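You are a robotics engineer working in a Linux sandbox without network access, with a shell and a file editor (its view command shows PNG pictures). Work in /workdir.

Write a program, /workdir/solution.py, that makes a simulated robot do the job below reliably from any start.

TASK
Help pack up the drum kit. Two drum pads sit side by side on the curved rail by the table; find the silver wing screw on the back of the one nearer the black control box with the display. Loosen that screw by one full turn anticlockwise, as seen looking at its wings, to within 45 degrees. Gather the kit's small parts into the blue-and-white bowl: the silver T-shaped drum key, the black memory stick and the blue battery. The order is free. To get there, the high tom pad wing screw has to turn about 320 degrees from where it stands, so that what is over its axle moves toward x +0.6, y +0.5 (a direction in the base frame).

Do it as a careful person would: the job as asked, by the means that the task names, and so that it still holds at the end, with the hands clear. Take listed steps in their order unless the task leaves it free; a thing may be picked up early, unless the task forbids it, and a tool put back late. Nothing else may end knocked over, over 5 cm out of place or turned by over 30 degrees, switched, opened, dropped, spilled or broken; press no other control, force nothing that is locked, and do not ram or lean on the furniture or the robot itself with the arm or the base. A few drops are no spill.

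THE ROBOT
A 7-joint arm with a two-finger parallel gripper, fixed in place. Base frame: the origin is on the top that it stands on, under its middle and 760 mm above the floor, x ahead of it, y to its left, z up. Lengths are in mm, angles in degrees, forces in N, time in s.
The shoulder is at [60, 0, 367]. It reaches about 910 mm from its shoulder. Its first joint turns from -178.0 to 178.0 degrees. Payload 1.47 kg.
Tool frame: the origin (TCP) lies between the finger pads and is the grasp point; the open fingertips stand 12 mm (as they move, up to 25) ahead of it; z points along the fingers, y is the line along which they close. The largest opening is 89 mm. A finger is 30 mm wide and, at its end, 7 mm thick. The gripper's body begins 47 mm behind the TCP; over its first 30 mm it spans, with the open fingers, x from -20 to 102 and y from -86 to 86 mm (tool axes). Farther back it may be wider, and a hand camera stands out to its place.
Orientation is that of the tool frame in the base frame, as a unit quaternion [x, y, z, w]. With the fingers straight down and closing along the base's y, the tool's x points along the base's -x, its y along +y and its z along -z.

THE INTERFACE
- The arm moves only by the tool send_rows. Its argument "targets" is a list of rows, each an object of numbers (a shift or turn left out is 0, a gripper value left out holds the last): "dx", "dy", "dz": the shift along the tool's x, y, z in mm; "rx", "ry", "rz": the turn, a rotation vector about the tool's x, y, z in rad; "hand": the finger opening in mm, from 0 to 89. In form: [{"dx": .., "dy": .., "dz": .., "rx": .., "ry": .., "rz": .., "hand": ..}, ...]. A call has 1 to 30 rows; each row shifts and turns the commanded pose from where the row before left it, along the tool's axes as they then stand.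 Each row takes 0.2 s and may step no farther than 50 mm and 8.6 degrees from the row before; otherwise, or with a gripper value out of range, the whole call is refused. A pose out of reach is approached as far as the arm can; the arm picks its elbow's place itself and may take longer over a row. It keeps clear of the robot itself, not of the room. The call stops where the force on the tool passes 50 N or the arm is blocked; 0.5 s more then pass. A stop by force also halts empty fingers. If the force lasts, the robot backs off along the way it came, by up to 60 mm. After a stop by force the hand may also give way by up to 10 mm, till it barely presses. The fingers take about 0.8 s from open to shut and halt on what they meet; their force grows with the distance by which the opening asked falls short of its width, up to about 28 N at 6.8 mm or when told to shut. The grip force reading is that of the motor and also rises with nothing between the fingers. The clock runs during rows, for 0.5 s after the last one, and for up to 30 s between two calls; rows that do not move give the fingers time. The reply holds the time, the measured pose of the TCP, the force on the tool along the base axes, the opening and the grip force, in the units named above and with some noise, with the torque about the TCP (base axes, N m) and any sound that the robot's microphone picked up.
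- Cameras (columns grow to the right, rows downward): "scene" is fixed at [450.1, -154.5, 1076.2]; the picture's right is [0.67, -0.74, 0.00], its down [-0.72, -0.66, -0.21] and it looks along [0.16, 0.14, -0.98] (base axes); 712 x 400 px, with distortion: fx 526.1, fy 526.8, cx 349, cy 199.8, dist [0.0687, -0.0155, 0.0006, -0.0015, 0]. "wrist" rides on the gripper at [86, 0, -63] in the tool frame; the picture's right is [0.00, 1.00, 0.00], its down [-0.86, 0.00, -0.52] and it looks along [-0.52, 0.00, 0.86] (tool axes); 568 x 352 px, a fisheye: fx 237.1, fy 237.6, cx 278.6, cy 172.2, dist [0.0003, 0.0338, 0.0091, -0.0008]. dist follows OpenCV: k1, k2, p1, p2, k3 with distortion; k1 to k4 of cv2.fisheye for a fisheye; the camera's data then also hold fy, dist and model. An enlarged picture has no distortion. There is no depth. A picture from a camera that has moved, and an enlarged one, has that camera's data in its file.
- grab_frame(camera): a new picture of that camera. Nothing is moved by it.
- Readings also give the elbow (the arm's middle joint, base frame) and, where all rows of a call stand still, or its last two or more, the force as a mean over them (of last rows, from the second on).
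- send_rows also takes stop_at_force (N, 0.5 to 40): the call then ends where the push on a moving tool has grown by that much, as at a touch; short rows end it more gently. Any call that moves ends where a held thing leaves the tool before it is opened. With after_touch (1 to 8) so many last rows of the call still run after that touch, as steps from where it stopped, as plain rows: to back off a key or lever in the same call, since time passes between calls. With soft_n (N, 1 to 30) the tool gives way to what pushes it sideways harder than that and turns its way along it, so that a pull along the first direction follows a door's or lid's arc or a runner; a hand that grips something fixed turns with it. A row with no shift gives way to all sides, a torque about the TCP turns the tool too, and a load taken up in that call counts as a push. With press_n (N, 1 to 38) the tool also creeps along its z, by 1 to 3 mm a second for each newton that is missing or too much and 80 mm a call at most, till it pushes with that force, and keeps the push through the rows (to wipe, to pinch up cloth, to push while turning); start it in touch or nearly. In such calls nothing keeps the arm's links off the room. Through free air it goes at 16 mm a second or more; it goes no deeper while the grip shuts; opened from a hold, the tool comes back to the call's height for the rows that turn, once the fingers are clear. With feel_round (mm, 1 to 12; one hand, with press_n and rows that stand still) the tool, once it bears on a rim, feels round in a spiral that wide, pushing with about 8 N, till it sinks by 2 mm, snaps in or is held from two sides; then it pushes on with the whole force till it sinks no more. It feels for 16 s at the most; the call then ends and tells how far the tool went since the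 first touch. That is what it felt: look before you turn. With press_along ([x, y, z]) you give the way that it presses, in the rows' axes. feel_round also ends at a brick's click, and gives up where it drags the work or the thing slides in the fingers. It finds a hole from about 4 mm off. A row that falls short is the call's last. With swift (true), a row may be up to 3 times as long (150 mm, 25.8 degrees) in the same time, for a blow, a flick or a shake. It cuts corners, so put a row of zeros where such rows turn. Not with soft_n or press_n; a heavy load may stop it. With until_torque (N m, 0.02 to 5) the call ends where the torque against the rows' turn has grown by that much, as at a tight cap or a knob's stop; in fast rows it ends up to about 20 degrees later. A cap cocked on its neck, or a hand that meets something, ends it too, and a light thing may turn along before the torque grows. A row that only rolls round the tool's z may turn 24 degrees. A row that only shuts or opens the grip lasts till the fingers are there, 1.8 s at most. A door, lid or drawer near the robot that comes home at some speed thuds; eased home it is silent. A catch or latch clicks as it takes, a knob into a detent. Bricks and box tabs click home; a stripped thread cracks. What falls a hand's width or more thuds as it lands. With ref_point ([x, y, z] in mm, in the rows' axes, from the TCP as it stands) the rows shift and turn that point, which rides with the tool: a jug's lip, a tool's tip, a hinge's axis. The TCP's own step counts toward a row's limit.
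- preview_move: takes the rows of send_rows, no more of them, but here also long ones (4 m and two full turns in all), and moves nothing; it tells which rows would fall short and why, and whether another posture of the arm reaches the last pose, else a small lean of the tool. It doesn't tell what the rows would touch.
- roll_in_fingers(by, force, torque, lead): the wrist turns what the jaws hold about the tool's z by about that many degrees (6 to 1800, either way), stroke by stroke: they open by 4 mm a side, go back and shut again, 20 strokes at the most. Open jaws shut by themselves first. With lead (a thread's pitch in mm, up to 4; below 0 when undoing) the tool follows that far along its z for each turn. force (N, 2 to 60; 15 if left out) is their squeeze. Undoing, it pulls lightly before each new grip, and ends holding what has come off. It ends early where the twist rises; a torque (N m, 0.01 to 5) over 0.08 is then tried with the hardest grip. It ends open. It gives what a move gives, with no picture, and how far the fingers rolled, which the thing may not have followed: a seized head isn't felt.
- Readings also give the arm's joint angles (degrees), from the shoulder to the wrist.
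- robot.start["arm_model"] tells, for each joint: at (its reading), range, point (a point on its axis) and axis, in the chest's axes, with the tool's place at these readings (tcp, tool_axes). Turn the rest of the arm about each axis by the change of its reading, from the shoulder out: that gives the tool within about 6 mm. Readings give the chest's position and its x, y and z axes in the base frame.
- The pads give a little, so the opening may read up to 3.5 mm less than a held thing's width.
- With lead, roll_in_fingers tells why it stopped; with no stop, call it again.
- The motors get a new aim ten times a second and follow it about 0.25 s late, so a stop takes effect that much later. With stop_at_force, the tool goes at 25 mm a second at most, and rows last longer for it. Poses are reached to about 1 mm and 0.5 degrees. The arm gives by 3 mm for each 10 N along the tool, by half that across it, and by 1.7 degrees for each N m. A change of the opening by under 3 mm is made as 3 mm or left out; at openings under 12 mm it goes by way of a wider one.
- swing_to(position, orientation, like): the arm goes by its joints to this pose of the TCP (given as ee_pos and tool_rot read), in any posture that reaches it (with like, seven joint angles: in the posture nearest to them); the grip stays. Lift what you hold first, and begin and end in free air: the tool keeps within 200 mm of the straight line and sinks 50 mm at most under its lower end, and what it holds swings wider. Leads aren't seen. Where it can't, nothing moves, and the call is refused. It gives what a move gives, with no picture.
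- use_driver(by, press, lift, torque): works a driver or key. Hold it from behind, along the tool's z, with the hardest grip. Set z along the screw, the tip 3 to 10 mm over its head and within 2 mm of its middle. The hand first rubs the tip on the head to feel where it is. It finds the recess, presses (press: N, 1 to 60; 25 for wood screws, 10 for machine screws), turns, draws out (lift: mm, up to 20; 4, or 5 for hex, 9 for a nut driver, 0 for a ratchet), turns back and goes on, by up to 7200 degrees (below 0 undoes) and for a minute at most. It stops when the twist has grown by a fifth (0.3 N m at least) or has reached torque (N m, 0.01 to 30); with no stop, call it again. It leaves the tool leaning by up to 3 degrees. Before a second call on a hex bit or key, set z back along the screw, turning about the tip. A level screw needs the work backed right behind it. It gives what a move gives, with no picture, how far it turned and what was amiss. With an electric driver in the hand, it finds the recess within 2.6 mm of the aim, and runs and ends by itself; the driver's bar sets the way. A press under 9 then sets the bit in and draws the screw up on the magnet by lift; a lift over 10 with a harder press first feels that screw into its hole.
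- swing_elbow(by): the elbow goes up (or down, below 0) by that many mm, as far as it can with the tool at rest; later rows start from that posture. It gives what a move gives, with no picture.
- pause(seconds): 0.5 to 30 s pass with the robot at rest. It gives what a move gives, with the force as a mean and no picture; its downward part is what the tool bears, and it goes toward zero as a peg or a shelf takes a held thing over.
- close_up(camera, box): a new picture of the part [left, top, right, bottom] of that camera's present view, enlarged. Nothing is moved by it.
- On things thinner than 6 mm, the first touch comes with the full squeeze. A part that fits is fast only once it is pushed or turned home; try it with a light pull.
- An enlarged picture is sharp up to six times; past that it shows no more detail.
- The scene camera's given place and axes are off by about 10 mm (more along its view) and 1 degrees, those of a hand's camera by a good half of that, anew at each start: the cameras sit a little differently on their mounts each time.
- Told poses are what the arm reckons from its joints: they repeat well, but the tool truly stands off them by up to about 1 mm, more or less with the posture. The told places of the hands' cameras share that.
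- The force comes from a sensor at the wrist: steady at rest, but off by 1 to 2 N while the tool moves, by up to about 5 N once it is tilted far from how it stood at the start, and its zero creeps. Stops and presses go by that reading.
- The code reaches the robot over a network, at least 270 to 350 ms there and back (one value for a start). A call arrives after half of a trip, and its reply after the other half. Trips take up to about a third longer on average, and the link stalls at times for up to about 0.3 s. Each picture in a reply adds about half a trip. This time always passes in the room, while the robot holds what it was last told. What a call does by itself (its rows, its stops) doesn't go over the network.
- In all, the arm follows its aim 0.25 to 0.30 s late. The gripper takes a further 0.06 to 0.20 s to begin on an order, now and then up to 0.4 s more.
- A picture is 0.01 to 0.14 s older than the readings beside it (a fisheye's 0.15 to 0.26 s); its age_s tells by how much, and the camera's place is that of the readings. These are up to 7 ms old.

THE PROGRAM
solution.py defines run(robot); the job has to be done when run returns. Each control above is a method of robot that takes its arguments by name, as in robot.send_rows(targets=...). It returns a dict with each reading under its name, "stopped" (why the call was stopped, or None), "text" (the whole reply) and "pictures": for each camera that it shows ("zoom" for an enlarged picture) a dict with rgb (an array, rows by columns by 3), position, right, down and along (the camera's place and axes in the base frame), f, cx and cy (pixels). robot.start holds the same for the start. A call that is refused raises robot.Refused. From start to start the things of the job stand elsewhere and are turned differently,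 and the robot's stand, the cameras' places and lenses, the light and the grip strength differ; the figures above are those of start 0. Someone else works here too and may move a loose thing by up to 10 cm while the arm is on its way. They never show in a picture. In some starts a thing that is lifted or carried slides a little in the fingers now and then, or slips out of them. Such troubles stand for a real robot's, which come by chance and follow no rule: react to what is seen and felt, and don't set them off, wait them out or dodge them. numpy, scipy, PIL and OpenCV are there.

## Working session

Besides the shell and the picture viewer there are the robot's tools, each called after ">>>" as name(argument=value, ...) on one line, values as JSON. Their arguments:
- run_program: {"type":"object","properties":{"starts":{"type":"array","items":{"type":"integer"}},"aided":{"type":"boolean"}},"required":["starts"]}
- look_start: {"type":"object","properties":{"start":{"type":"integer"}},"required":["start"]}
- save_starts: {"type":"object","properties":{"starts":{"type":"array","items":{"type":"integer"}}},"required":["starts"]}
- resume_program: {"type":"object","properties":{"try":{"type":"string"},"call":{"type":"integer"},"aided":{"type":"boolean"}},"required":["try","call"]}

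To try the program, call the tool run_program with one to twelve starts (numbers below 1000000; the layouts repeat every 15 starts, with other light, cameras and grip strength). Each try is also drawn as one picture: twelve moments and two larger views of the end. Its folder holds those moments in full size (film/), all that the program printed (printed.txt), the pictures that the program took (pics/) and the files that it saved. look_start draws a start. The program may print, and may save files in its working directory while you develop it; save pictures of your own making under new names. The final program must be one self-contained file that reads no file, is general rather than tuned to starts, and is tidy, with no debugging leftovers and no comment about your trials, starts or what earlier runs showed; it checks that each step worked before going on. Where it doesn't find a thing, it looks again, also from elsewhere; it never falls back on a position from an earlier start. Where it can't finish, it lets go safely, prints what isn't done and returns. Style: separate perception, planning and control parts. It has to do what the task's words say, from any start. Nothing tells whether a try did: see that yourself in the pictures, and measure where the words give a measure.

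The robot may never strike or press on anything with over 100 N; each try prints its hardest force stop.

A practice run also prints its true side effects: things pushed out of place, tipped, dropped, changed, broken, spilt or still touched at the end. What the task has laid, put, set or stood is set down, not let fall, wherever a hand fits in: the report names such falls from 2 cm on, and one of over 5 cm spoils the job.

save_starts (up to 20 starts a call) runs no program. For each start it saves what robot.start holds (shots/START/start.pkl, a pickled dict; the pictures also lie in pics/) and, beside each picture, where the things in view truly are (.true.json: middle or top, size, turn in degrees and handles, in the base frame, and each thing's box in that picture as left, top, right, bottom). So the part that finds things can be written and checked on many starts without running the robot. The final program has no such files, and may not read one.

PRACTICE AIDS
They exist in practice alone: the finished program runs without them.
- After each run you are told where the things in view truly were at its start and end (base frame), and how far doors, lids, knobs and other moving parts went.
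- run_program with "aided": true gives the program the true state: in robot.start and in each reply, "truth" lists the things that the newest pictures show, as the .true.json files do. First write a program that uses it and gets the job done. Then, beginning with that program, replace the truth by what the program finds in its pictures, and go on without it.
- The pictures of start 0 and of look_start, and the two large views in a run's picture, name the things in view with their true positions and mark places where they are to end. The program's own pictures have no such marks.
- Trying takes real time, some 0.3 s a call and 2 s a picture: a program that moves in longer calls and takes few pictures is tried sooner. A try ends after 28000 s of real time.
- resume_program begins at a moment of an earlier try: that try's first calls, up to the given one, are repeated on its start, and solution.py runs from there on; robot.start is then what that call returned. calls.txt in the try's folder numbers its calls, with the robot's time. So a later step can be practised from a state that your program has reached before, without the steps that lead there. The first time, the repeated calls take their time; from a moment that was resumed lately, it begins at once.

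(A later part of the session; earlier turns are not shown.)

```bash
cd /workdir && ls -la . src dev runs && wc -l src/*.py && cat dev/build.sh dev/debug.py
```

```text
.:
total 108
drwxr-xr-x 10 agent agent  4096 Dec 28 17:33 .
drwxr-xr-x 22 root  root   4096 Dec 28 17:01 ..
drwxr-xr-x  2 agent agent  4096 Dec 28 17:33 __pycache__
drwxr-xr-x  2 agent agent  4096 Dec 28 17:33 dev
drwxr-xr-x  2 agent agent  4096 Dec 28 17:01 pics
drwxr-xr-x  9 agent agent  4096 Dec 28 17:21 runs
drwxr-xr-x 22 agent agent  4096 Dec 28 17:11 shots
-rw-r--r--  1 agent agent 61903 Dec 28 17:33 solution.py
drwxr-xr-x  2 agent agent  4096 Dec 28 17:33 src
drwxr-xr-x  3 agent agent  4096 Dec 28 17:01 start0
drwxr-xr-x  2 agent agent  4096 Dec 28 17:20 v

dev:
total 88
drwxr-xr-x  2 agent agent 4096 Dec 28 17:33 .
drwxr-xr-x 10 agent agent 4096 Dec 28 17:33 ..
-rw-r--r--  1 agent agent 3150 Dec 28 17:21 base.py
-rwxr-xr-x  1 agent agent  103 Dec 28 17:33 build.sh
-rw-r--r--  1 agent agent 2528 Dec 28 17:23 cal0.py
-rw-r--r--  1 agent agent 1765 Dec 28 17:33 debug.py
-rw-r--r--  1 agent agent 1097 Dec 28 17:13 e1.py
-rw-r--r--  1 agent agent 1550 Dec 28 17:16 e2.py
-rw-r--r--  1 agent agent 1360 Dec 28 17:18 e3.py
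-rw-r--r--  1 agent agent 1759 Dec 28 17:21 e4.py
-rw-r--r--  1 agent agent 1206 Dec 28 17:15 kin.py
-rw-r--r--  1 agent agent  648 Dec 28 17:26 load.py
-rw-r--r--  1 agent agent  913 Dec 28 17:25 m1.py
-rw-r--r--  1 agent agent  743 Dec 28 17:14 mont.py
-rw-r--r--  1 agent agent  730 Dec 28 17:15 t1.py
-rw-r--r--  1 agent agent  703 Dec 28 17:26 t2.py
-rw-r--r--  1 agent agent  384 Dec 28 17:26 t3.py
-rw-r--r--  1 agent agent 1347 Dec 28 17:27 t4.py
-rw-r--r--  1 agent agent  886 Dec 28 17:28 t5.py
-rw-r--r--  1 agent agent 1122 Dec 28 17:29 t6.py
-rw-r--r--  1 agent agent  442 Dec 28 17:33 t7.py
-rw-r--r--  1 agent agent 1695 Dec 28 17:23 tri.py

runs:
total 36
drwxr-xr-x  9 agent agent 4096 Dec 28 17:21 .
drwxr-xr-x 10 agent agent 4096 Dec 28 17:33 ..
drwxr-xr-x  4 agent agent 4096 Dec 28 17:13 002_start0
drwxr-xr-x  4 agent agent 4096 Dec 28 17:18 003_start0
drwxr-xr-x  4 agent agent 4096 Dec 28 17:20 004_start0
drwxr-xr-x  4 agent agent 4096 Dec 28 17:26 005_start100
drwxr-xr-x  4 agent agent 4096 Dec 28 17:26 005_start101
drwxr-xr-x  4 agent agent 4096 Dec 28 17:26 005_start102
drwxr-xr-x  4 agent agent 4096 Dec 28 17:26 005_start103

src:
total 80
drwxr-xr-x  2 agent agent  4096 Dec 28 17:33 .
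drwxr-xr-x 10 agent agent  4096 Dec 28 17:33 ..
-rw-r--r--  1 agent agent  1990 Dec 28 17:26 0_head.py
-rw-r--r--  1 agent agent  6317 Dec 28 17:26 1a_view.py
-rw-r--r--  1 agent agent  6639 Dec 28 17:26 1b_kit.py
-rw-r--r--  1 agent agent  6114 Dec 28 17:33 1c_edges.py
-rw-r--r--  1 agent agent  5949 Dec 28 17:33 1d_parts.py
-rw-r--r--  1 agent agent 11520 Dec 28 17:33 2_plan.py
-rw-r--r--  1 agent agent 21609 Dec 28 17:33 3_ctrl.py
   68 src/0_head.py
  126 src/1a_view.py
  134 src/1b_kit.py
  124 src/1c_edges.py
  121 src/1d_parts.py
  241 src/2_plan.py
  488 src/3_ctrl.py
 1302 total
#!/bin/bash
cd /workdir; cat src/*.py dev/debug.py $1 > solution.py; python3 -m py_compile solution.py


import pickle as _pk, time as _time
_LOG=[]; _D=[]; _A=[None]
np.set_printoptions(suppress=True,precision=2,linewidth=200)
def log(*a):
    t=_A[0].reply['time_s'] if _A[0] else 0
    _LOG.append(f'{t:6.1f} '+' '.join(f'{x:.2f}' if isinstance(x,(float,np.floating)) else str(x) for x in a).replace('array','').replace('np.float64',''))
_vi=View.__init__
def _init(self,picture,mount,opening=WIDE_OPEN):
    _vi(self,picture,mount,opening)
    import sys
    f=sys._getframe(2); tag=f.f_code.co_name
    if tag=='look_closely': tag=f.f_back.f_code.co_name
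    d={k:v for k,v in picture.items() if k!='rgb'}
    _D.append(dict(d,png=cv2.imencode('.png',self.rgb)[1],mount=np.array(mount),gap=opening,tag=tag,t=_A[0].reply['time_s'],truth=_T[0]))
View.__init__=_init
_ai=Arm.__init__
def _ainit(self,robot): _ai(self,robot); _A[0]=self
Arm.__init__=_ainit
_run=run; _T=[None]
class _Spy:
    def __init__(s,r): s._r=r; s.start=r.start; s.Refused=r.Refused; s.fmax=0
    def __getattr__(s,n):
        f=getattr(s._r,n)
        def g(**k):
            try: rep=f(**k)
            except s.Refused as e: log('REFUSED',n,e); raise
            if 'truth' in rep: _T[0]=rep['truth']
            if 'force' in rep: s.fmax=max(s.fmax,np.linalg.norm(rep['force']))
            if rep.get('stopped') and 'as was asked' not in rep['stopped']: log('STOPPED',n,rep['stopped'])
            for l in rep['text'].split('\n'):
                if l.startswith('sound') or 'heard' in l: log('SOUND',l)
            return rep
        return g
def run(robot):
    spy=_Spy(robot); t=_time.process_time()
    try: _run(spy)
    finally:
        log('fmax',spy.fmax,'cpu',_time.process_time()-t)
        open('log.txt','w').write('\n'.join(_LOG)+'\n'); _pk.dump(_D,open('views.pkl','wb'))
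```

```bash
cd /workdir && cat src/0_head.py src/1a_view.py src/1b_kit.py
```

```text
"""Packs up the drum kit: loosens the high tom's wing screw and gathers the small parts in the bowl.

Perception turns wrist pictures into poses, planning turns poses into tool targets, and control
moves the arm and checks each step. Lengths are in mm, angles in degrees, forces in N.
"""
import itertools
from dataclasses import dataclass

import cv2
import numpy as np
from scipy.ndimage import map_coordinates
from scipy.optimize import least_squares, minimize
from scipy.spatial.transform import Rotation

UP = np.array([0.0, 0.0, 1.0])


def unit(vector):
    vector = np.asarray(vector, float)
    return vector / np.linalg.norm(vector, axis=-1, keepdims=True)


def turned(axis, degrees):
    return Rotation.from_rotvec(unit(axis) * np.radians(degrees)).as_matrix()


def frame(z_axis, x_hint):
    """The right-handed axes with this z whose x lies nearest to the hint."""
    z_axis = unit(z_axis)
    x_axis = unit(x_hint - z_axis * np.dot(x_hint, z_axis))
    return np.column_stack([x_axis, np.cross(z_axis, x_axis), z_axis])


def heading(degrees):
    return np.array([np.cos(np.radians(degrees)), np.sin(np.radians(degrees)), 0.0])


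def bearing(vector):
    return float(np.degrees(np.arctan2(vector[1], vector[0])))


def wrap(degrees, period=360.0):
    return (degrees + period / 2) % period - period / 2


def angle_between(a, b):
    return float(np.degrees(np.arccos(np.clip(np.dot(unit(a), unit(b)), -1, 1))))


def box(x0, x1, y0, y1):
    return np.array([[x0, y0], [x1, y0], [x1, y1], [x0, y1]], float)


# ---- The hand ----

CAMERA_PLACE = np.array([86.0, 0.0, -63.0])
CAMERA_PITCH = 31.1
CAMERA_AXES = turned([0, 1, 0], -CAMERA_PITCH) @ turned([0, 0, 1], 90)
FINGER_WIDTH = 30.0
FINGER_THICKNESS = 7.0
WIDE_OPEN = 89.0


def tip_ahead(opening):
    """How far the fingertips stand ahead of the TCP; their linkage swings them forward as they shut."""
    return float(np.interp(opening, [0, 8, 20, 35, 50, 70, 89], [24.4, 25.1, 25.2, 24.7, 23.1, 19.0, 12.7]))


# =====================================================================================
# Perception
# =====================================================================================

class View:
    """A wrist picture with its camera, whose told pose is corrected by the error of the mount."""

    def __init__(self, picture, mount, opening=WIDE_OPEN):
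        self.rgb = np.ascontiguousarray(picture["rgb"], np.uint8)
        self.focal = np.array([picture["f"], picture.get("fy", picture["f"])], float)
        self.middle = np.array([picture["cx"], picture["cy"]], float)
        self.fisheye = np.array(picture["dist"], float) if picture.get("model") == "fisheye" else None
        self.told_place = np.array(picture["position"], float)
        self.told_axes = frame(picture["along"], np.array(picture["right"], float))
        self.opening = opening
        self.correct(mount)

    def correct(self, mount):
        """The mount's error is a shift and a rotation vector in the camera's own axes."""
        self.place = self.told_place + self.told_axes @ mount[:3]
        self.axes = self.told_axes @ Rotation.from_rotvec(np.radians(mount[3:6])).as_matrix()

    def project(self, points):
        """Pixels of points in the base frame; enlarged pictures only."""
        local = (np.asarray(points, float) - self.place) @ self.axes
        return local[..., :2] / np.maximum(local[..., 2:], 1.0) * self.focal + self.middle

    def rays(self, pixels):
        flat = (np.asarray(pixels, float).reshape(-1, 2) - self.middle) / self.focal
        if self.fisheye is None:
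            return unit(np.column_stack([flat, np.ones(len(flat))])) @ self.axes.T
        bent = np.maximum(np.linalg.norm(flat, axis=1), 1e-9)
        table = np.linspace(0, 1.5, 151)
        angle = np.interp(bent, table * np.polyval([*self.fisheye[::-1], 1], table ** 2), table)
        return np.column_stack([flat * (np.sin(angle) / bent)[:, None], np.cos(angle)]) @ self.axes.T

    def on_plane(self, pixels, point, normal=UP):
        rays = self.rays(pixels)
        return self.place + rays * (np.dot(point - self.place, normal) / (rays @ normal))[:, None]

    def clear_of_fingers(self):
        mask = np.full(self.rgb.shape[:2], 255, np.uint8)
        tool_axes = self.told_axes @ CAMERA_AXES.T
        tcp = self.told_place - tool_axes @ CAMERA_PLACE
        half, tip = self.opening / 2, tip_ahead(self.opening)
        for side in (-1, 1):
            hull = np.array([[x, side * y, z] for x in (-19, 19) for y, z in
                             ((half - 4, tip + 4), (half + 11, tip + 4), (half - 6, -40), (half + 45, -25))])
            pixels = self.project(tcp + hull @ tool_axes.T)
            cv2.fillConvexPoly(mask, cv2.convexHull(pixels.astype(np.int32)), 0)
        return mask


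class Sheet:
    """A view redrawn to scale on a square piece of a plane, as if seen along the plane's normal."""

    def __init__(self, view, middle, half, pitch, axes=np.eye(3)):
        self.middle, self.pitch, self.axes = np.asarray(middle, float), pitch, axes
        self.mid_pixel = int(half / pitch)
        steps = np.arange(-self.mid_pixel, self.mid_pixel + 1) * pitch
        grid = self.middle + steps[None, :, None] * axes[:, 0] + steps[:, None, None] * axes[:, 1]
        pixels = view.project(grid).astype(np.float32)
        shrink = pitch * view.focal[0] / np.linalg.norm(self.middle - view.place)
        source = view.rgb.astype(np.float32)
        if shrink > 1.2:
            source = cv2.GaussianBlur(source, (0, 0), 0.4 * shrink)
        self.rgb = cv2.remap(source, pixels, None, cv2.INTER_LINEAR, borderMode=cv2.BORDER_REPLICATE)
        self.seen = cv2.remap(view.clear_of_fingers(), pixels, None, cv2.INTER_NEAREST) > 0

    def points(self, pixels):
        return self.middle + (np.asarray(pixels, float) - self.mid_pixel) * self.pitch @ self.axes[:, :2].T

    def pixels(self, points):
        return (np.asarray(points, float) - self.middle) @ self.axes[:, :2] / self.pitch + self.mid_pixel

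    def sample(self, image, points):
        pixels = self.pixels(points)
        return map_coordinates(image, [pixels[..., 1], pixels[..., 0]], order=1)


def meeting_point(places, directions):
    """The point nearest to some lines, and how far the worst line passes from it."""
    across = [np.eye(3) - np.outer(d, d) for d in unit(directions)]
    point = np.linalg.lstsq(sum(across), sum(a @ p for a, p in zip(across, places)), rcond=None)[0]
    return point, max(np.linalg.norm(a @ (point - p)) for a, p in zip(across, places))


# ---- The camera's mount ----

MAT_HEIGHT = 3.0


def calibrate_mount(views, middle):
    """The error of the camera's mount that makes several views of the table's texture agree, or None."""
    sift, features = cv2.SIFT_create(3000), []
    level = np.array([middle[0], middle[1], MAT_HEIGHT])
    for view in views:
        sheet = Sheet(view, level, 330, 0.8)
        grey = cv2.normalize(sheet.rgb.mean(2), None, 0, 255, cv2.NORM_MINMAX, cv2.CV_8U)
        spots, codes = sift.detectAndCompute(grey, sheet.seen.astype(np.uint8))
        if len(spots) > 20:
            features.append((view, sheet.points([spot.pt for spot in spots]), codes))
    matches = []
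    for (one, points_a, codes_a), (other, points_b, codes_b) in itertools.combinations(features, 2):
        pairs = [(best.queryIdx, best.trainIdx) for best, second in cv2.BFMatcher().knnMatch(codes_a, codes_b, 2)
                 if best.distance < 0.75 * second.distance
                 and np.linalg.norm(points_a[best.queryIdx] - points_b[best.trainIdx]) < 50]
        if len(pairs) >= 25:
            a, b = np.array(pairs).T
            matches.append((one, one.project(points_a[a]), other, other.project(points_b[b])))
    if len(matches) < 3:
        return None

    def disagreement(mount):
        for view in views:
            view.correct(mount)
        gaps = [(one.on_plane(a, level) - other.on_plane(b, level))[:, :2].ravel()
                * 900 / (one.place[2] + other.place[2]) for one, a, other, b in matches]
        return np.concatenate(gaps)

    mount = np.zeros(6)
    for tolerance in (4.0, 0.5):
        mount = least_squares(disagreement, mount, loss="cauchy", f_scale=tolerance).x
    return mount if np.median(np.abs(disagreement(mount))) < 0.8 else None


# ---- The drum pads and the control box ----

PAD_RADIUS = 109.0


@dataclass
class Pad:
    centre: np.ndarray
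    normal: np.ndarray
    radius: float


def oval_part(rays):
    """Those rays of an outline that lie on one ellipse, and the ray through its middle; None if few do."""
    axes = frame(rays.mean(0), np.cross(rays.mean(0), [0.3, 0.9, 0.3]))
    local = rays @ axes
    flat = local[:, :2] / local[:, 2:]
    scale = 100 / np.abs(flat).max()
    flat = (flat * scale).astype(np.float32)
    chance, best = np.random.default_rng(0), None
    for _ in range(60):
        start = chance.integers(len(flat))
        picks = (start + chance.integers(0, int(0.65 * len(flat)), 12)) % len(flat)
        middle, sides, slant = cv2.fitEllipse(flat[picks])
        if not 50 < min(sides) <= max(sides) < 270:
            continue
        offsets = (flat - middle) @ turned(UP, slant)[:2, :2] / (np.array(sides) / 2)
        on_it = np.abs(np.linalg.norm(offsets, axis=1) - 1) < 0.045
        if best is None or on_it.sum() > best[0].sum():
            best = on_it, middle, offsets[on_it]
    if best is None or best[0].mean() < 0.55:
        return None
    covered = np.unique(np.floor(np.arctan2(best[2][:, 1], best[2][:, 0]) * 12 / np.pi))
    if len(covered) < 14:
        return None
    return rays[best[0]], unit(axes @ [*np.array(best[1]) / scale, 1])


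def pale_ovals(view):
    """Outlines of pale, cool ovals in a dark rim, as (rays of the outline, ray through the middle)."""
    rgb = cv2.GaussianBlur(view.rgb, (0, 0), 0.8)
    blue, ovals = rgb[..., 2], []
    for threshold in np.geomspace(45, 210, 10):
        for outline in cv2.findContours((blue > threshold).astype(np.uint8), cv2.RETR_LIST, cv2.CHAIN_APPROX_NONE)[0]:
            area = cv2.contourArea(outline)
            if not 0.012 < area / view.focal[0] ** 2 < 0.4 or area < 0.88 * cv2.contourArea(cv2.convexHull(outline)):
                continue
            inside = cv2.drawContours(np.zeros_like(blue), [outline], -1, 1, -1) > 0
            colour = np.median(rgb[inside], axis=0)
            if colour[2] < 0.85 * colour[0] or not 0.45 < threshold / max(colour[2], 1) < 0.8:
                continue
            oval = oval_part(view.rays(outline[:, 0]))
            if oval is not None:
                ovals.append((abs(threshold / colour[2] - 0.6), *oval))
    distinct = []
    for _, rays, middle in sorted(ovals, key=lambda oval: oval[0]):
        if all(angle_between(middle, other) > 3 for _, other in distinct):
            distinct.append((rays, middle))
    return distinct


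def fit_pad(sightings, centre):
    """The circle in space that fits outlines given as (camera's place, rays), and its misfit."""
    def misses(x):
        normal, gaps = unit([x[3], x[4], 1]), []
        for place, rays in sightings:
            hits = place + rays * (np.dot(x[:3] - place, normal) / (rays @ normal))[:, None]
            outward = hits - x[:3]
            distance = np.linalg.norm(outward, axis=1)
            sideways = unit(np.cross(rays, np.cross(normal, outward)))
            gaps.append((distance - x[5]) * np.abs(np.sum(sideways * outward, axis=1)) / distance)
        return np.concatenate(gaps)

    toward = unit(np.mean([place for place, _ in sightings], axis=0) - centre)
    starts = [unit(toward + 0.6 * heading(a)) for a in (0, 90, 180, 270)]
    fit = min((least_squares(misses, [*centre, *(n[:2] / max(n[2], 0.3)), PAD_RADIUS], loss="soft_l1", max_nfev=40)
               for n in starts), key=lambda result: result.cost)
    return Pad(fit.x[:3], unit([fit.x[3], fit.x[4], 1]), fit.x[5]), float(np.mean(np.abs(fit.fun)))


def find_pads(one, other):
    """The drum pads that two views have in common."""
    pads = []
    for (rays_a, middle_a), (rays_b, middle_b) in itertools.product(pale_ovals(one), pale_ovals(other)):
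        centre, miss = meeting_point([one.place, other.place], [middle_a, middle_b])
        if miss < 15 and -500 < centre[2] < 400:
            pad, misfit = fit_pad([(one.place, rays_a), (other.place, rays_b)], centre)
            if misfit < 2.5 and abs(pad.radius / PAD_RADIUS - 1) < 0.15:
                pads.append(pad)
    return pads


def dark_windows(view):
    """Rays to black oblongs set in an even grey panel."""
    rgb = cv2.GaussianBlur(view.rgb, (0, 0), 0.7).astype(np.float32)
    grey, found = rgb.mean(2), []
    for threshold in np.geomspace(10, 100, 12):
        for outline in cv2.findContours((grey < threshold).astype(np.uint8), cv2.RETR_LIST, cv2.CHAIN_APPROX_NONE)[0]:
            area = cv2.contourArea(outline)
            middle, sides, _ = cv2.minAreaRect(outline)
            if not 120 < area < 2500 or area < 0.7 * sides[0] * sides[1] or not 2.3 < max(sides) / min(sides) < 8:
                continue
            inside = cv2.drawContours(np.zeros(grey.shape, np.uint8), [outline], -1, 1, -1)
            panel = cv2.dilate(inside, np.ones((9, 9))) > cv2.dilate(inside, np.ones((5, 5)))
            colour, (dim, bright) = np.median(rgb[panel], axis=0), np.percentile(grey[panel], [10, 80])
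            if np.ptp(colour) < 0.3 * colour.max() and bright < 1.8 * dim and np.median(grey[inside > 0]) < 0.6 * dim:
                ray = view.rays(middle)[0]
                if all(angle_between(ray, other) > 2 for other, _ in found):
                    found.append((ray, np.radians(angle_between(*view.rays(cv2.boxPoints((middle, sides, _))[::2])))))
    return found


def find_display(one, other):
    """Where the control box's display is, or None."""
    options = []
    for (ray_a, span_a), (ray_b, span_b) in itertools.product(dark_windows(one), dark_windows(other)):
        point, miss = meeting_point([one.place, other.place], [ray_a, ray_b])
        lengths = span_a * np.linalg.norm(point - one.place), span_b * np.linalg.norm(point - other.place)
        if miss < 8 and -100 < point[2] < 450 and all(65 < length < 140 for length in lengths):
            options.append((miss, point))
    return min(options, key=lambda option: option[0])[1] if options else None


def pad_nearer(pads, display):
    """Of the two tilted pads that sit side by side, the one nearer the display and its neighbour, or None."""
    tilted = [pad for pad in pads if angle_between(pad.normal, UP) > 22]
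    pairs = [pair for pair in itertools.combinations(tilted, 2)
             if 2 * PAD_RADIUS < np.linalg.norm(pair[0].centre - pair[1].centre) < 3.5 * PAD_RADIUS
             and abs(pair[0].centre[2] - pair[1].centre[2]) < 70]
    if not pairs or display is None:
        return None
    return sorted(pairs[0], key=lambda pad: np.linalg.norm(pad.centre - display))
```

```bash
cd /workdir && cat src/1c_edges.py src/1d_parts.py
```

```text
# ---- Matching outlines to edges ----

def edge_field(channels, sharp, spread):
    """Edge directions as a two-channel image (cos, sin of twice the angle), of length up to 1.

    Each channel comes scaled so that a step of 1 is a clear edge. Doubling the angle lets light-dark and
    dark-light edges count alike, while texture and edges across an outline cancel out.
    """
    cos2 = sin2 = power = 0
    for channel in channels:
        smooth = cv2.GaussianBlur(channel, (0, 0), sharp)
        gx, gy = (cv2.Sobel(smooth, cv2.CV_32F, dx, 1 - dx) * (2.5 * sharp / 8) for dx in (1, 0))
        cos2, sin2, power = cos2 + gx * gx - gy * gy, sin2 + 2 * gx * gy, power + gx * gx + gy * gy
    return cv2.GaussianBlur(np.dstack([cos2, sin2]) / (power + 0.25)[..., None], (0, 0), spread)


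def outline_samples(polygons, step):
    """Points along the polygons' sides, and the direction of the normal at each in radians."""
    points, normals = [], []
    for polygon in polygons:
        for start, end in zip(polygon, np.roll(polygon, -1, axis=0)):
            count = max(1, round(np.linalg.norm(end - start) / step))
            points.append(start + np.outer((np.arange(count) + 0.5) / count, end - start))
            normals.append(np.full(count, np.arctan2(*(end - start)[1::-1]) + np.pi / 2))
    return np.concatenate(points), np.concatenate(normals)


def outline_scores(field, polygons, angle, pitch):
    """For each pixel, how well the edges bear out the outline laid there at this angle."""
    points, normals = outline_samples(polygons, pitch / 2)
    points = points[:, :2] @ turned(UP, angle)[:2, :2].T / pitch
    reach = int(np.abs(points).max()) + 2
    columns, rows = np.round(points + reach).astype(int).T
    twice = 2 * (normals + np.radians(angle))
    scores = 0
    for channel, weights in enumerate((np.cos(twice), np.sin(twice))):
        kernel = np.zeros((2 * reach + 1, 2 * reach + 1), np.float32)
        np.add.at(kernel, (rows, columns), weights / len(points))
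        scores = scores + cv2.filter2D(field[..., channel], -1, kernel, borderType=cv2.BORDER_CONSTANT)
    return scores


def edge_support(sheet, field, points, normals):
    """How well the edges of a sheet bear out outline points that lie in its plane."""
    return float(np.mean(sheet.sample(field[..., 0], points) * np.cos(2 * normals)
                         + sheet.sample(field[..., 1], points) * np.sin(2 * normals)))


def climb(score, start, steps):
    """The nearby maximum of a score, as (parameters, score)."""
    start = np.asarray(start, float)
    simplex = np.vstack([start, start + np.diag(steps)])
    best = minimize(lambda x: -score(x), start, method="Nelder-Mead",
                    options={"initial_simplex": simplex, "xatol": 0.03, "fatol": 1e-4, "maxfev": 500})
    return best.x, -best.fun


# ---- The wing screw ----

# The flat tops of the two wings and of the square hub, with their depth under the wings' tops.
SCREW_FACES = [np.column_stack([face, np.full(4, depth)]) for face, depth in (
    (box(7.8, 15.6, -2.5, 2.5), 0.0), (box(-15.6, -7.8, -2.5, 2.5), 0.0), (box(-2.6, 2.6, -2.6, 2.6), 1.9))]
# Where a pad carries its screw: out from the middle, under the head, and beside the radius that its axle runs along.
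SCREW_OUT, SCREW_UNDER, SCREW_BESIDE = 171.0, 39.0, 14.0


@dataclass
class Screw:
    top: np.ndarray
    axes: np.ndarray
    wings: float
    score: float = 0.0

    @property
    def inward(self):
        return self.axes[:, 2]


def screw_axes(pad, top):
    """Axes with z into the pad along the axle of a screw found at top, and x along the pad's normal."""
    outward = frame(pad.normal, top - pad.centre)[:, 0]
    return frame(-turned(pad.normal, np.degrees(np.arcsin(SCREW_BESIDE / SCREW_OUT))) @ outward, pad.normal)


def expected_screw(pad, round_the_rim=0.0):
    """Where to look for a pad's screw: on its back, so many degrees round from the rim's highest point."""
    outward = turned(pad.normal, round_the_rim) @ frame(pad.normal, UP)[:, 0]
    top = pad.centre + SCREW_OUT * outward - SCREW_UNDER * pad.normal
    return Screw(top, screw_axes(pad, top), 0.0)


def find_screw(views, guess, sideways, deep):
    """The wing screw that fits all views best, within so far of the guess across and along its axle."""
    pitch, axes = 0.25, guess.axes
    sheets = [Sheet(view, guess.top, sideways + 20 + deep, pitch, axes) for view in views]
    shades = [np.log(sheet.rgb.mean(2) + 25) / 0.3 for sheet in sheets]
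    fields = [edge_field([shade], 1.2, 2.0) * sheet.seen[..., None] for shade, sheet in zip(shades, sheets)]
    slants = [((guess.top - view.place) @ axes) for view in views]
    mid, span, best = sheets[0].mid_pixel, int(sideways / pitch), (-1.0, None)
    for wings in range(0, 180, 5):
        scores = [outline_scores(field, SCREW_FACES, wings, pitch) for field in fields]
        for depth in np.arange(-deep, deep + 0.1, 1.0):
            total = 0
            for score, slant in zip(scores, slants):
                column, row = np.round(mid - span - depth * slant[:2] / slant[2] / pitch).astype(int)
                total = total + score[row:row + 2 * span + 1, column:column + 2 * span + 1]
            _, peak, _, place = cv2.minMaxLoc(total)
            if peak > best[0]:
                best = peak, [*(np.array(place) - span) * pitch, depth, wings]
    points, normals = outline_samples(SCREW_FACES, 0.5)

    def support(x):
        """The last parameter takes up what is left of the camera's sideways error."""
        placed = guess.top + (x[:3] + points @ turned(UP, x[3]).T) @ axes.T
        total = 0
        for view, sheet, field in zip(views, sheets, fields):
            on_sheet = view.on_plane(view.project(placed + x[4] * view.axes[:, 0]), guess.top, guess.inward)
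            total += edge_support(sheet, field, on_sheet, normals + np.radians(x[3]))
        return total / len(views) - 0.005 * x[4] ** 2 - 0.01 * max(abs(x[2]) - deep, 0) ** 2

    x, score = climb(support, [*best[1], 0.0], [0.4, 0.4, 0.8, 2.0, 0.4])
    return Screw(guess.top + axes @ x[:3], axes, wrap(x[3], 180), score)


# ---- The bowl and the small parts ----

BOWL_RADIUS, BOWL_HEIGHT = 59.0, 36.0


@dataclass
class Kind:
    """A part as it lies: its outline with the long axis along x, the height of that outline and its thickness."""
    name: str
    outline: np.ndarray
    outline_height: float
    thickness: float


KEY = Kind("drum key", np.array([[-22.8, -20.5], [-10.4, -20.5], [-10.4, -4], [12.8, -4], [12.8, -5], [22.8, -5],
                                 [22.8, 5], [12.8, 5], [12.8, 4], [-10.4, 4], [-10.4, 20.5], [-22.8, 20.5]]), 7.0, 10.0)
STICK = Kind("memory stick", box(-28.2, 28.2, -9, 9), 7.0, 9.0)
BATTERY = Kind("battery", box(-25, 25, -7.2, 7.2), 7.0, 14.0)


@dataclass
class Part:
    kind: Kind
    centre: np.ndarray
    angle: float
    score: float

    def placed(self, points):
        """Points given in the part's own axes, in the base frame."""
        return self.centre + np.asarray(points) @ turned(UP, self.angle)[:, :2].T


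def ramp(values, zero, one):
    return np.clip((values - zero) / (one - zero), 0, 1)


def warmth_and_shade(sheet):
    """Red against blue (the mat is warm, the battery cold), and the logarithm of the brightness."""
    rgb = cv2.GaussianBlur(sheet.rgb, (0, 0), 0.6 / sheet.pitch) + 8
    return (rgb[..., 0] - rgb[..., 2]) / rgb.sum(2), np.log(sheet.rgb.mean(2) + 12)


def area_mean(image, polygon, angle, pitch, grow=(-1.0, None)):
    """For each pixel, the image's mean over the polygon laid there: grown by grow[0], less that grown by grow[1]."""
    corners = polygon @ turned(UP, angle)[:2, :2].T / pitch
    reach = int(np.abs(corners).max() + max(grow[0], 0) / pitch) + 3
    filled = np.zeros((2 * reach + 1, 2 * reach + 1), np.uint8)
    cv2.fillPoly(filled, [np.round((corners + reach) * 16).astype(np.int32)], 1, shift=4)
    away = (cv2.distanceTransform(1 - filled, cv2.DIST_L2, 3) - cv2.distanceTransform(filled, cv2.DIST_L2, 3)) * pitch
    kernel = ((away <= grow[0]) & (away > (-np.inf if grow[1] is None else grow[1]))).astype(np.float32)
    return cv2.filter2D(image, -1, kernel / kernel.sum(), borderType=cv2.BORDER_REPLICATE)


def colour_fit(kind, warmth, shade, angle, pitch):
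    """From 0 to 1 for each pixel: whether the colours inside the outline are those of this kind of part."""
    if kind is BATTERY:
        blue = ramp(warmth, -0.08, -0.22)
        inside = area_mean(blue, kind.outline, angle, pitch)
        return ramp(inside - area_mean(blue, kind.outline, angle, pitch, (7.0, 2.5)), 0.1, 0.4)
    grey = ramp(warmth, 0.27, 0.18) * ramp(warmth, -0.24, -0.14)
    neutral = ramp(area_mean(grey, kind.outline, angle, pitch), 0.4, 0.8)
    if kind is KEY:
        return neutral
    darker = area_mean(shade, kind.outline, angle, pitch, (7.0, 2.5)) - area_mean(shade, kind.outline, angle, pitch)
    return neutral * ramp(darker, 0.15, 0.7)


def find_parts(view, kind, around, half, pitch, level=MAT_HEIGHT):
    """Places within half of a point where a part of this kind may lie on that level, the best first."""
    sheet = Sheet(view, [around[0], around[1], level + kind.outline_height], half + 35, pitch)
    warmth, shade = warmth_and_shade(sheet)
    off_the_mat = 1 - 0.75 * cv2.erode(ramp(warmth, 0.2, 0.28), np.ones((3, 3)))
    sharp = max(0.6 / pitch, 0.9)
    field = edge_field([warmth / 0.1, shade / 0.35], sharp, max(0.8 / pitch, 1.0))
    field *= (off_the_mat * sheet.seen)[..., None]
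    in_view = cv2.erode(sheet.seen.astype(np.uint8), np.ones((int(30 / pitch),) * 2), borderValue=0)
    angles = np.arange(0, 360 if kind is KEY else 180, 6)
    colours = np.array([colour_fit(kind, warmth, shade, angle, pitch) for angle in angles])
    scores = colours * np.array([outline_scores(field, [kind.outline], angle, pitch) for angle in angles]) * in_view
    best_turn, peaks = scores.argmax(0), scores.max(0)
    points, normals = outline_samples([kind.outline], 1.0)

    def support(x):
        placed = Part(kind, np.array([x[0], x[1], sheet.middle[2]]), x[2], 0).placed(points)
        return edge_support(sheet, field, placed, normals + np.radians(x[2]))

    found = []
    for _ in range(3):
        _, peak, _, (column, row) = cv2.minMaxLoc(peaks)
        if peak < 0.1:
            break
        turn = best_turn[row, column]
        x, score = climb(support, [*sheet.points([column, row])[:2], angles[turn]], [0.7, 0.7, 2.0])
        found.append(Part(kind, np.array([x[0], x[1], level]), x[2], score * colours[turn, row, column]))
        cv2.circle(peaks, (column, row), int(25 / pitch), 0, -1)
    return sorted(found, key=lambda part: -part.score)


def find_bowl(view, around, half, pitch):
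    """The middle of the bowl's rim within half of a point, and a score: a round rim over a ring of blue fields."""
    sheet = Sheet(view, [around[0], around[1], BOWL_HEIGHT], half + BOWL_RADIUS + 10, pitch)
    warmth, shade = warmth_and_shade(sheet)
    field = edge_field([warmth / 0.1, shade / 0.25], max(0.6 / pitch, 0.9), 1.3 / pitch) * sheet.seen[..., None]
    circle = np.array([heading(angle)[:2] for angle in range(0, 360, 5)])
    blue = ramp(warmth, -0.03, -0.12) * sheet.seen
    sectors = [area_mean(blue, np.vstack([54 * circle[:25], 30 * circle[24::-1]]), angle, pitch, (0.0, None))
               for angle in range(0, 360, 60)]
    colour = ramp(np.sort(sectors, axis=0)[1], 0.02, 0.15)
    scores = colour * outline_scores(field, [BOWL_RADIUS * circle], 0, pitch)
    _, score, _, place = cv2.minMaxLoc(scores)
    return sheet.points(place), score


def clutter_map(view, around):
    """A sheet at table level, and on it 1 wherever something dark or blue would be in a finger's way."""
    sheet = Sheet(view, [around[0], around[1], MAT_HEIGHT + 4], 90, 1.0)
    warmth, shade = warmth_and_shade(sheet)
    dark = ramp(np.percentile(shade[sheet.seen], 80) - shade, 0.45, 0.75) * ramp(warmth, 0.22, 0.15)
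    return sheet, cv2.GaussianBlur(np.maximum(dark, ramp(warmth, -0.08, -0.2)) * sheet.seen, (0, 0), 1.0)
```

```bash
cd /workdir && cat src/2_plan.py
```

```text
# =====================================================================================
# Planning
# =====================================================================================

@dataclass
class Pose:
    place: np.ndarray
    axes: np.ndarray

    def lifted(self, by):
        return Pose(self.place + by * UP, self.axes)

    def carries(self, points):
        """Points given in the tool's axes, in the base frame."""
        return self.place + np.asarray(points, float) @ self.axes.T


class Kinematics:
    """The arm's model, solved for the plain elbow-up posture in which the third joint stays at zero."""

    def __init__(self, start):
        model = start["arm_model"]
        origin, chest = np.array(start["chest position"]), np.array(start["chest axes"]).T
        self.readings, self.limits = np.array(model["at"]), np.array(model["range"])
        self.points = origin + np.array(model["point"]) @ chest.T
        self.spins = unit(np.array(model["axis"]) @ chest.T)
        self.tool = Pose(origin + chest @ model["tcp"], chest @ np.array(model["tool_axes"]).T)
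        self.shoulder = self.points[1]

    def forward(self, joints):
        """The tool's pose, and a point on and the direction of each joint's axis."""
        turns = Rotation.from_rotvec(self.spins * np.radians(joints - self.readings)[:, None]).as_matrix()
        axes, shift, points, spins = np.eye(3), np.zeros(3), [], []
        for point, spin, turn in zip(self.points, self.spins, turns):
            points.append(axes @ point + shift)
            spins.append(axes @ spin)
            shift, axes = shift + axes @ (point - turn @ point), axes @ turn
        return Pose(axes @ self.tool.place + shift, axes @ self.tool.axes), np.array(points), np.array(spins)

    def solve(self, pose):
        """Joint angles for a pose, or None where the arm would be stretched or at a joint's end."""
        free, outward = [0, 1, 3, 4, 5, 6], bearing(pose.place - self.shoulder)
        joints = np.array([outward, 30, 0, 100, 0, 65, wrap(outward - bearing(pose.axes[:, 0]))])
        for _ in range(60):
            tool, points, spins = self.forward(joints)
            twist = Rotation.from_matrix(pose.axes @ tool.axes.T).as_rotvec()
            error = np.concatenate([pose.place - tool.place, 200 * twist])
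            if np.linalg.norm(error) < 0.1:
                joints[6] = wrap(joints[6])
                inside = np.all((joints > self.limits[:, 0] + 4) & (joints < self.limits[:, 1] - 4))
                return joints if inside and joints[3] > 38 else None
            jacobian = np.vstack([np.cross(spins, tool.place - points).T, 200 * spins.T])[:, free]
            step = np.degrees(np.linalg.solve(jacobian.T @ jacobian + 100 * np.eye(6), jacobian.T @ error))
            joints[free] += step * min(1.0, 15 / np.abs(step).max())
        return None

    def outward(self, place):
        return bearing(place - self.shoulder)


def hand_axes(yaw, pitch=0.0, roll=0.0):
    """Fingers down and the camera's side toward yaw; pitch swings the fingers toward that side, roll across it."""
    return frame(-UP, heading(yaw)) @ turned([0, 1, 0], pitch) @ turned([1, 0, 0], roll)


def fingertip_drop(axes, opening):
    """How far the lowest corner of the fingertips lies under the TCP."""
    reach = opening / 2 + FINGER_THICKNESS
    corners = np.column_stack([box(-FINGER_WIDTH / 2, FINGER_WIDTH / 2, -reach, reach), [tip_ahead(opening)] * 4])
    return float(-(corners @ axes[2]).min())


# ---- Where to look from ----

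def camera_pose(target, distance, yaw, tilt):
    """The tool's pose that puts the camera at a distance from a target, looking at it with a tilt from the vertical."""
    axes = hand_axes(yaw, CAMERA_PITCH - tilt)
    return Pose(target - axes @ (CAMERA_AXES[:, 2] * distance + CAMERA_PLACE), axes)


def table_lookouts(middle, turn=0.0):
    """Three overlapping views across the work area, with the hand turned differently in each: (target, pose)."""
    targets = [middle + turned(UP, turn) @ [ahead, left, 0] for ahead, left in ((-10, 140), (10, 0), (-10, -130))]
    return [(target, camera_pose(target, 450, turn + yaw, tilt))
            for target, yaw, tilt in zip(targets, (80, 0, -80), (12, 0, 12))]


def kit_lookouts(kinematics):
    """High views straight down, sweeping round the robot from its right side."""
    for direction, reach in ((-34, 700), (-38, 820), (-24, 790), (-48, 740), (-62, 780), (-8, 720), (10, 780)):
        foot = kinematics.shoulder * [1, 1, 0] + reach * heading(direction)
        yield camera_pose(foot, 610, direction - 8, 0)


def close_look(kinematics, place, turn=0.0):
    """A pose for a close view from nearly straight above a place on the table, or None."""
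    target = np.array([place[0], place[1], 0.0])
    for tilt in (6, -4, -14):
        pose = camera_pose(target, 250, kinematics.outward(target) + turn, tilt)
        if kinematics.solve(pose) is not None:
            return pose
    return None


# ---- Strokes on the wing screw ----

# The screw may be taken to start either at its mark or 40 degrees past it; this turn is a full one both ways.
SCREW_TURN = 338.0
# Rolls of the hand, clockwise from the pad's normal, that keep its camera off the playing side of the pad.
LOWEST_ROLL, HIGHEST_ROLL = 78.0, 272.0
SCREW_OPENING, SCREW_BITE, SCREW_STANDOFF = 30.0, 8.0, 70.0


def screw_pose(screw, roll, gap):
    """The tool on the screw's axle at a roll, with the shut fingertips a gap short of the wings' tops."""
    return Pose(screw.top - screw.inward * (gap + tip_ahead(5)), screw.axes @ turned(UP, roll))


def lowest_roll(kinematics, screw):
    """How far anticlockwise the hand may roll at this screw before its last joint ends, or None."""
    for roll in np.arange(LOWEST_ROLL, HIGHEST_ROLL - 180, 2.0):
        if all(kinematics.solve(screw_pose(screw, roll, gap)) is not None for gap in (-SCREW_BITE, SCREW_STANDOFF)):
            return roll
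    return None


def plan_stroke(wings, remaining, lowest):
    """The rolls at which to grip the wings and to let go, for so many degrees anticlockwise (clockwise below 0)."""
    if remaining > 0:
        start = HIGHEST_ROLL - (HIGHEST_ROLL - wings) % 180
        return start, max(start - remaining, lowest)
    start = lowest + (wings - lowest) % 180
    return start, min(start - remaining, HIGHEST_ROLL)


# ---- Grasps on the small parts ----

@dataclass
class Hold:
    """A way to hold a part: where and along which direction the fingers close, in the part's own axes."""
    spot: tuple
    closing: float
    width: float
    cost: float


HOLDS = {
    KEY.name: [Hold((9, 0), 90, 10, 0.0), Hold((14, 0), 90, 10, 0.8), Hold((0, 0), 0, 45.6, 1.5),
               Hold((-12, 0), 90, 41, 1.8), Hold((-16.6, 22), 0, 12.4, 2.0), Hold((-16.6, -22), 0, 12.4, 2.0),
               Hold((23, 0), 90, 10, 2.5)],
    STICK.name: [Hold((x, 0), 90, 18, abs(x) / 12) for x in (0, -9, 9, -20, 20, -29, 29)] + [Hold((0, 0), 0, 56, 3.0)],
    BATTERY.name: [Hold((x, 0), 90, 14.4, abs(x) / 10) for x in (0, -9, 9, -18, 18, -26, 26)]
    + [Hold((0, 0), 0, 50, 3.0)],
}
CARRY_HEIGHT = BOWL_HEIGHT + 11


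@dataclass
class Grasp:
    """The pose has the open fingertips at the height of the table's top."""
    hold: Hold
    opening: float
    pose: Pose


def finger_points(opening, height):
    """Points that fill the fingers' cross-section at a height over their tips, in the tool's axes."""
    thickness = FINGER_THICKNESS + 0.25 * height
    return np.array([[x, side * (opening / 2 + y), tip_ahead(opening) - height] for side in (-1, 1)
                     for x in np.linspace(-16, 16, 12) for y in np.linspace(0, thickness + 1.5, 5)])


def grasp_pose(part, hold, opening, yaw, pitch, roll):
    axes = hand_axes(yaw, pitch, roll)
    bite = axes @ [-np.clip(0.3 * pitch, -8, 8), 0, tip_ahead(hold.width) - 4]
    place = part.placed(hold.spot) - bite
    return Pose(np.array([place[0], place[1], fingertip_drop(axes, opening)]), axes)


def crowding(pose, opening, clutter, others, bowl, pads):
    """The cost of what the hand would come down on or brush against at a pose."""
    tips = pose.carries(finger_points(opening, 0))
    sheet, occupied = clutter
    covered = sheet.sample(occupied, tips)
    for other in others:
        outline = other.placed(other.kind.outline)[:, :2].astype(np.float32)
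        if np.linalg.norm(other.centre - pose.place) < 130:
            covered = np.maximum(covered, [cv2.pointPolygonTest(outline, tip[:2], True) > -1.5 for tip in tips])
    fingers = np.vstack([tips, pose.carries(finger_points(opening, BOWL_HEIGHT))])
    to_rim = np.linalg.norm((fingers - bowl)[:, :2], axis=1).min() - BOWL_RADIUS
    camera = pose.carries([[102, 0, -47]])[0]
    to_kit = min([np.linalg.norm(camera - pad.centre) for pad in pads], default=np.inf)
    return 40 * covered.mean() + 0.6 * max(4 - to_rim, 0) + 0.2 * max(2.4 * PAD_RADIUS - to_kit, 0)


def plan_grasp(kinematics, part, clutter, others, bowl, pads, tried):
    """The cheapest grasp within reach, or None; holds that were tried in vain cost more each time."""
    options = []
    for hold, slack, flip in itertools.product(HOLDS[part.kind.name], (16, 9), (-90, 90)):
        yaw, opening = part.angle + hold.closing + flip, hold.width + slack
        inward = abs(wrap(yaw - kinematics.outward(part.centre)))
        if inward > 135:
            continue
        upright = grasp_pose(part, hold, opening, yaw, 0, 0)
        cost = (hold.cost + (16 - slack) / 8 + inward / 200 + 2.5 * tried.count(hold)
                + crowding(upright, opening, clutter, others, bowl, pads))
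        for pitch, roll in itertools.product((0, 5, 10, 16, 22, 28, 34, 40), (0, -4, 4, -8, 8, -12, 12)):
            uneven = hold.width * np.sin(np.radians(abs(roll)))
            if uneven < 0.43 * part.kind.thickness:
                options.append((cost + pitch / 12 + 0.5 * uneven, hold, opening, (yaw, pitch, roll)))
    for _, hold, opening, lean in sorted(options, key=lambda option: option[0]):
        pose = grasp_pose(part, hold, opening, *lean)
        wrist = pose.carries([0, 0, -250])
        if np.linalg.norm(wrist - kinematics.shoulder) < 780 and all(
                kinematics.solve(pose.lifted(height)) is not None for height in (0, CARRY_HEIGHT + 20)):
            return Grasp(hold, opening, pose)
    return None


def plan_release(kinematics, grasp, part, gripped, bowl, aside):
    """The pose, at the height of the gripped one, that holds the part over the bowl, a little aside of its middle.

    All parts are laid the same way round where the arm allows it, so that they come to lie side by side.
    """
    lengthwise = kinematics.outward(bowl)
    target = bowl + aside * heading(lengthwise + 90)
    aligned = wrap(lengthwise - part.angle, 180)
    best = None
    for turn in sorted(aligned + np.arange(-180, 181, 15), key=lambda t: abs(wrap(t - aligned, 180)) + abs(t) / 20):
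        spin = turned(UP, turn)
        middle = (part.centre + part.placed(grasp.hold.spot)) / 2
        place = target + spin @ (gripped.place - middle)
        pose = Pose(np.array([place[0], place[1], gripped.place[2]]), spin @ gripped.axes)
        joints = kinematics.solve(pose) if abs(turn) < 150 else None
        rolled = wrap(bearing(gripped.axes[:, 0]) - kinematics.outward(gripped.place)) + turn
        if joints is not None and abs(rolled + wrap(kinematics.outward(gripped.place) - lengthwise)) < 135:
            best = pose
            break
    return best
```

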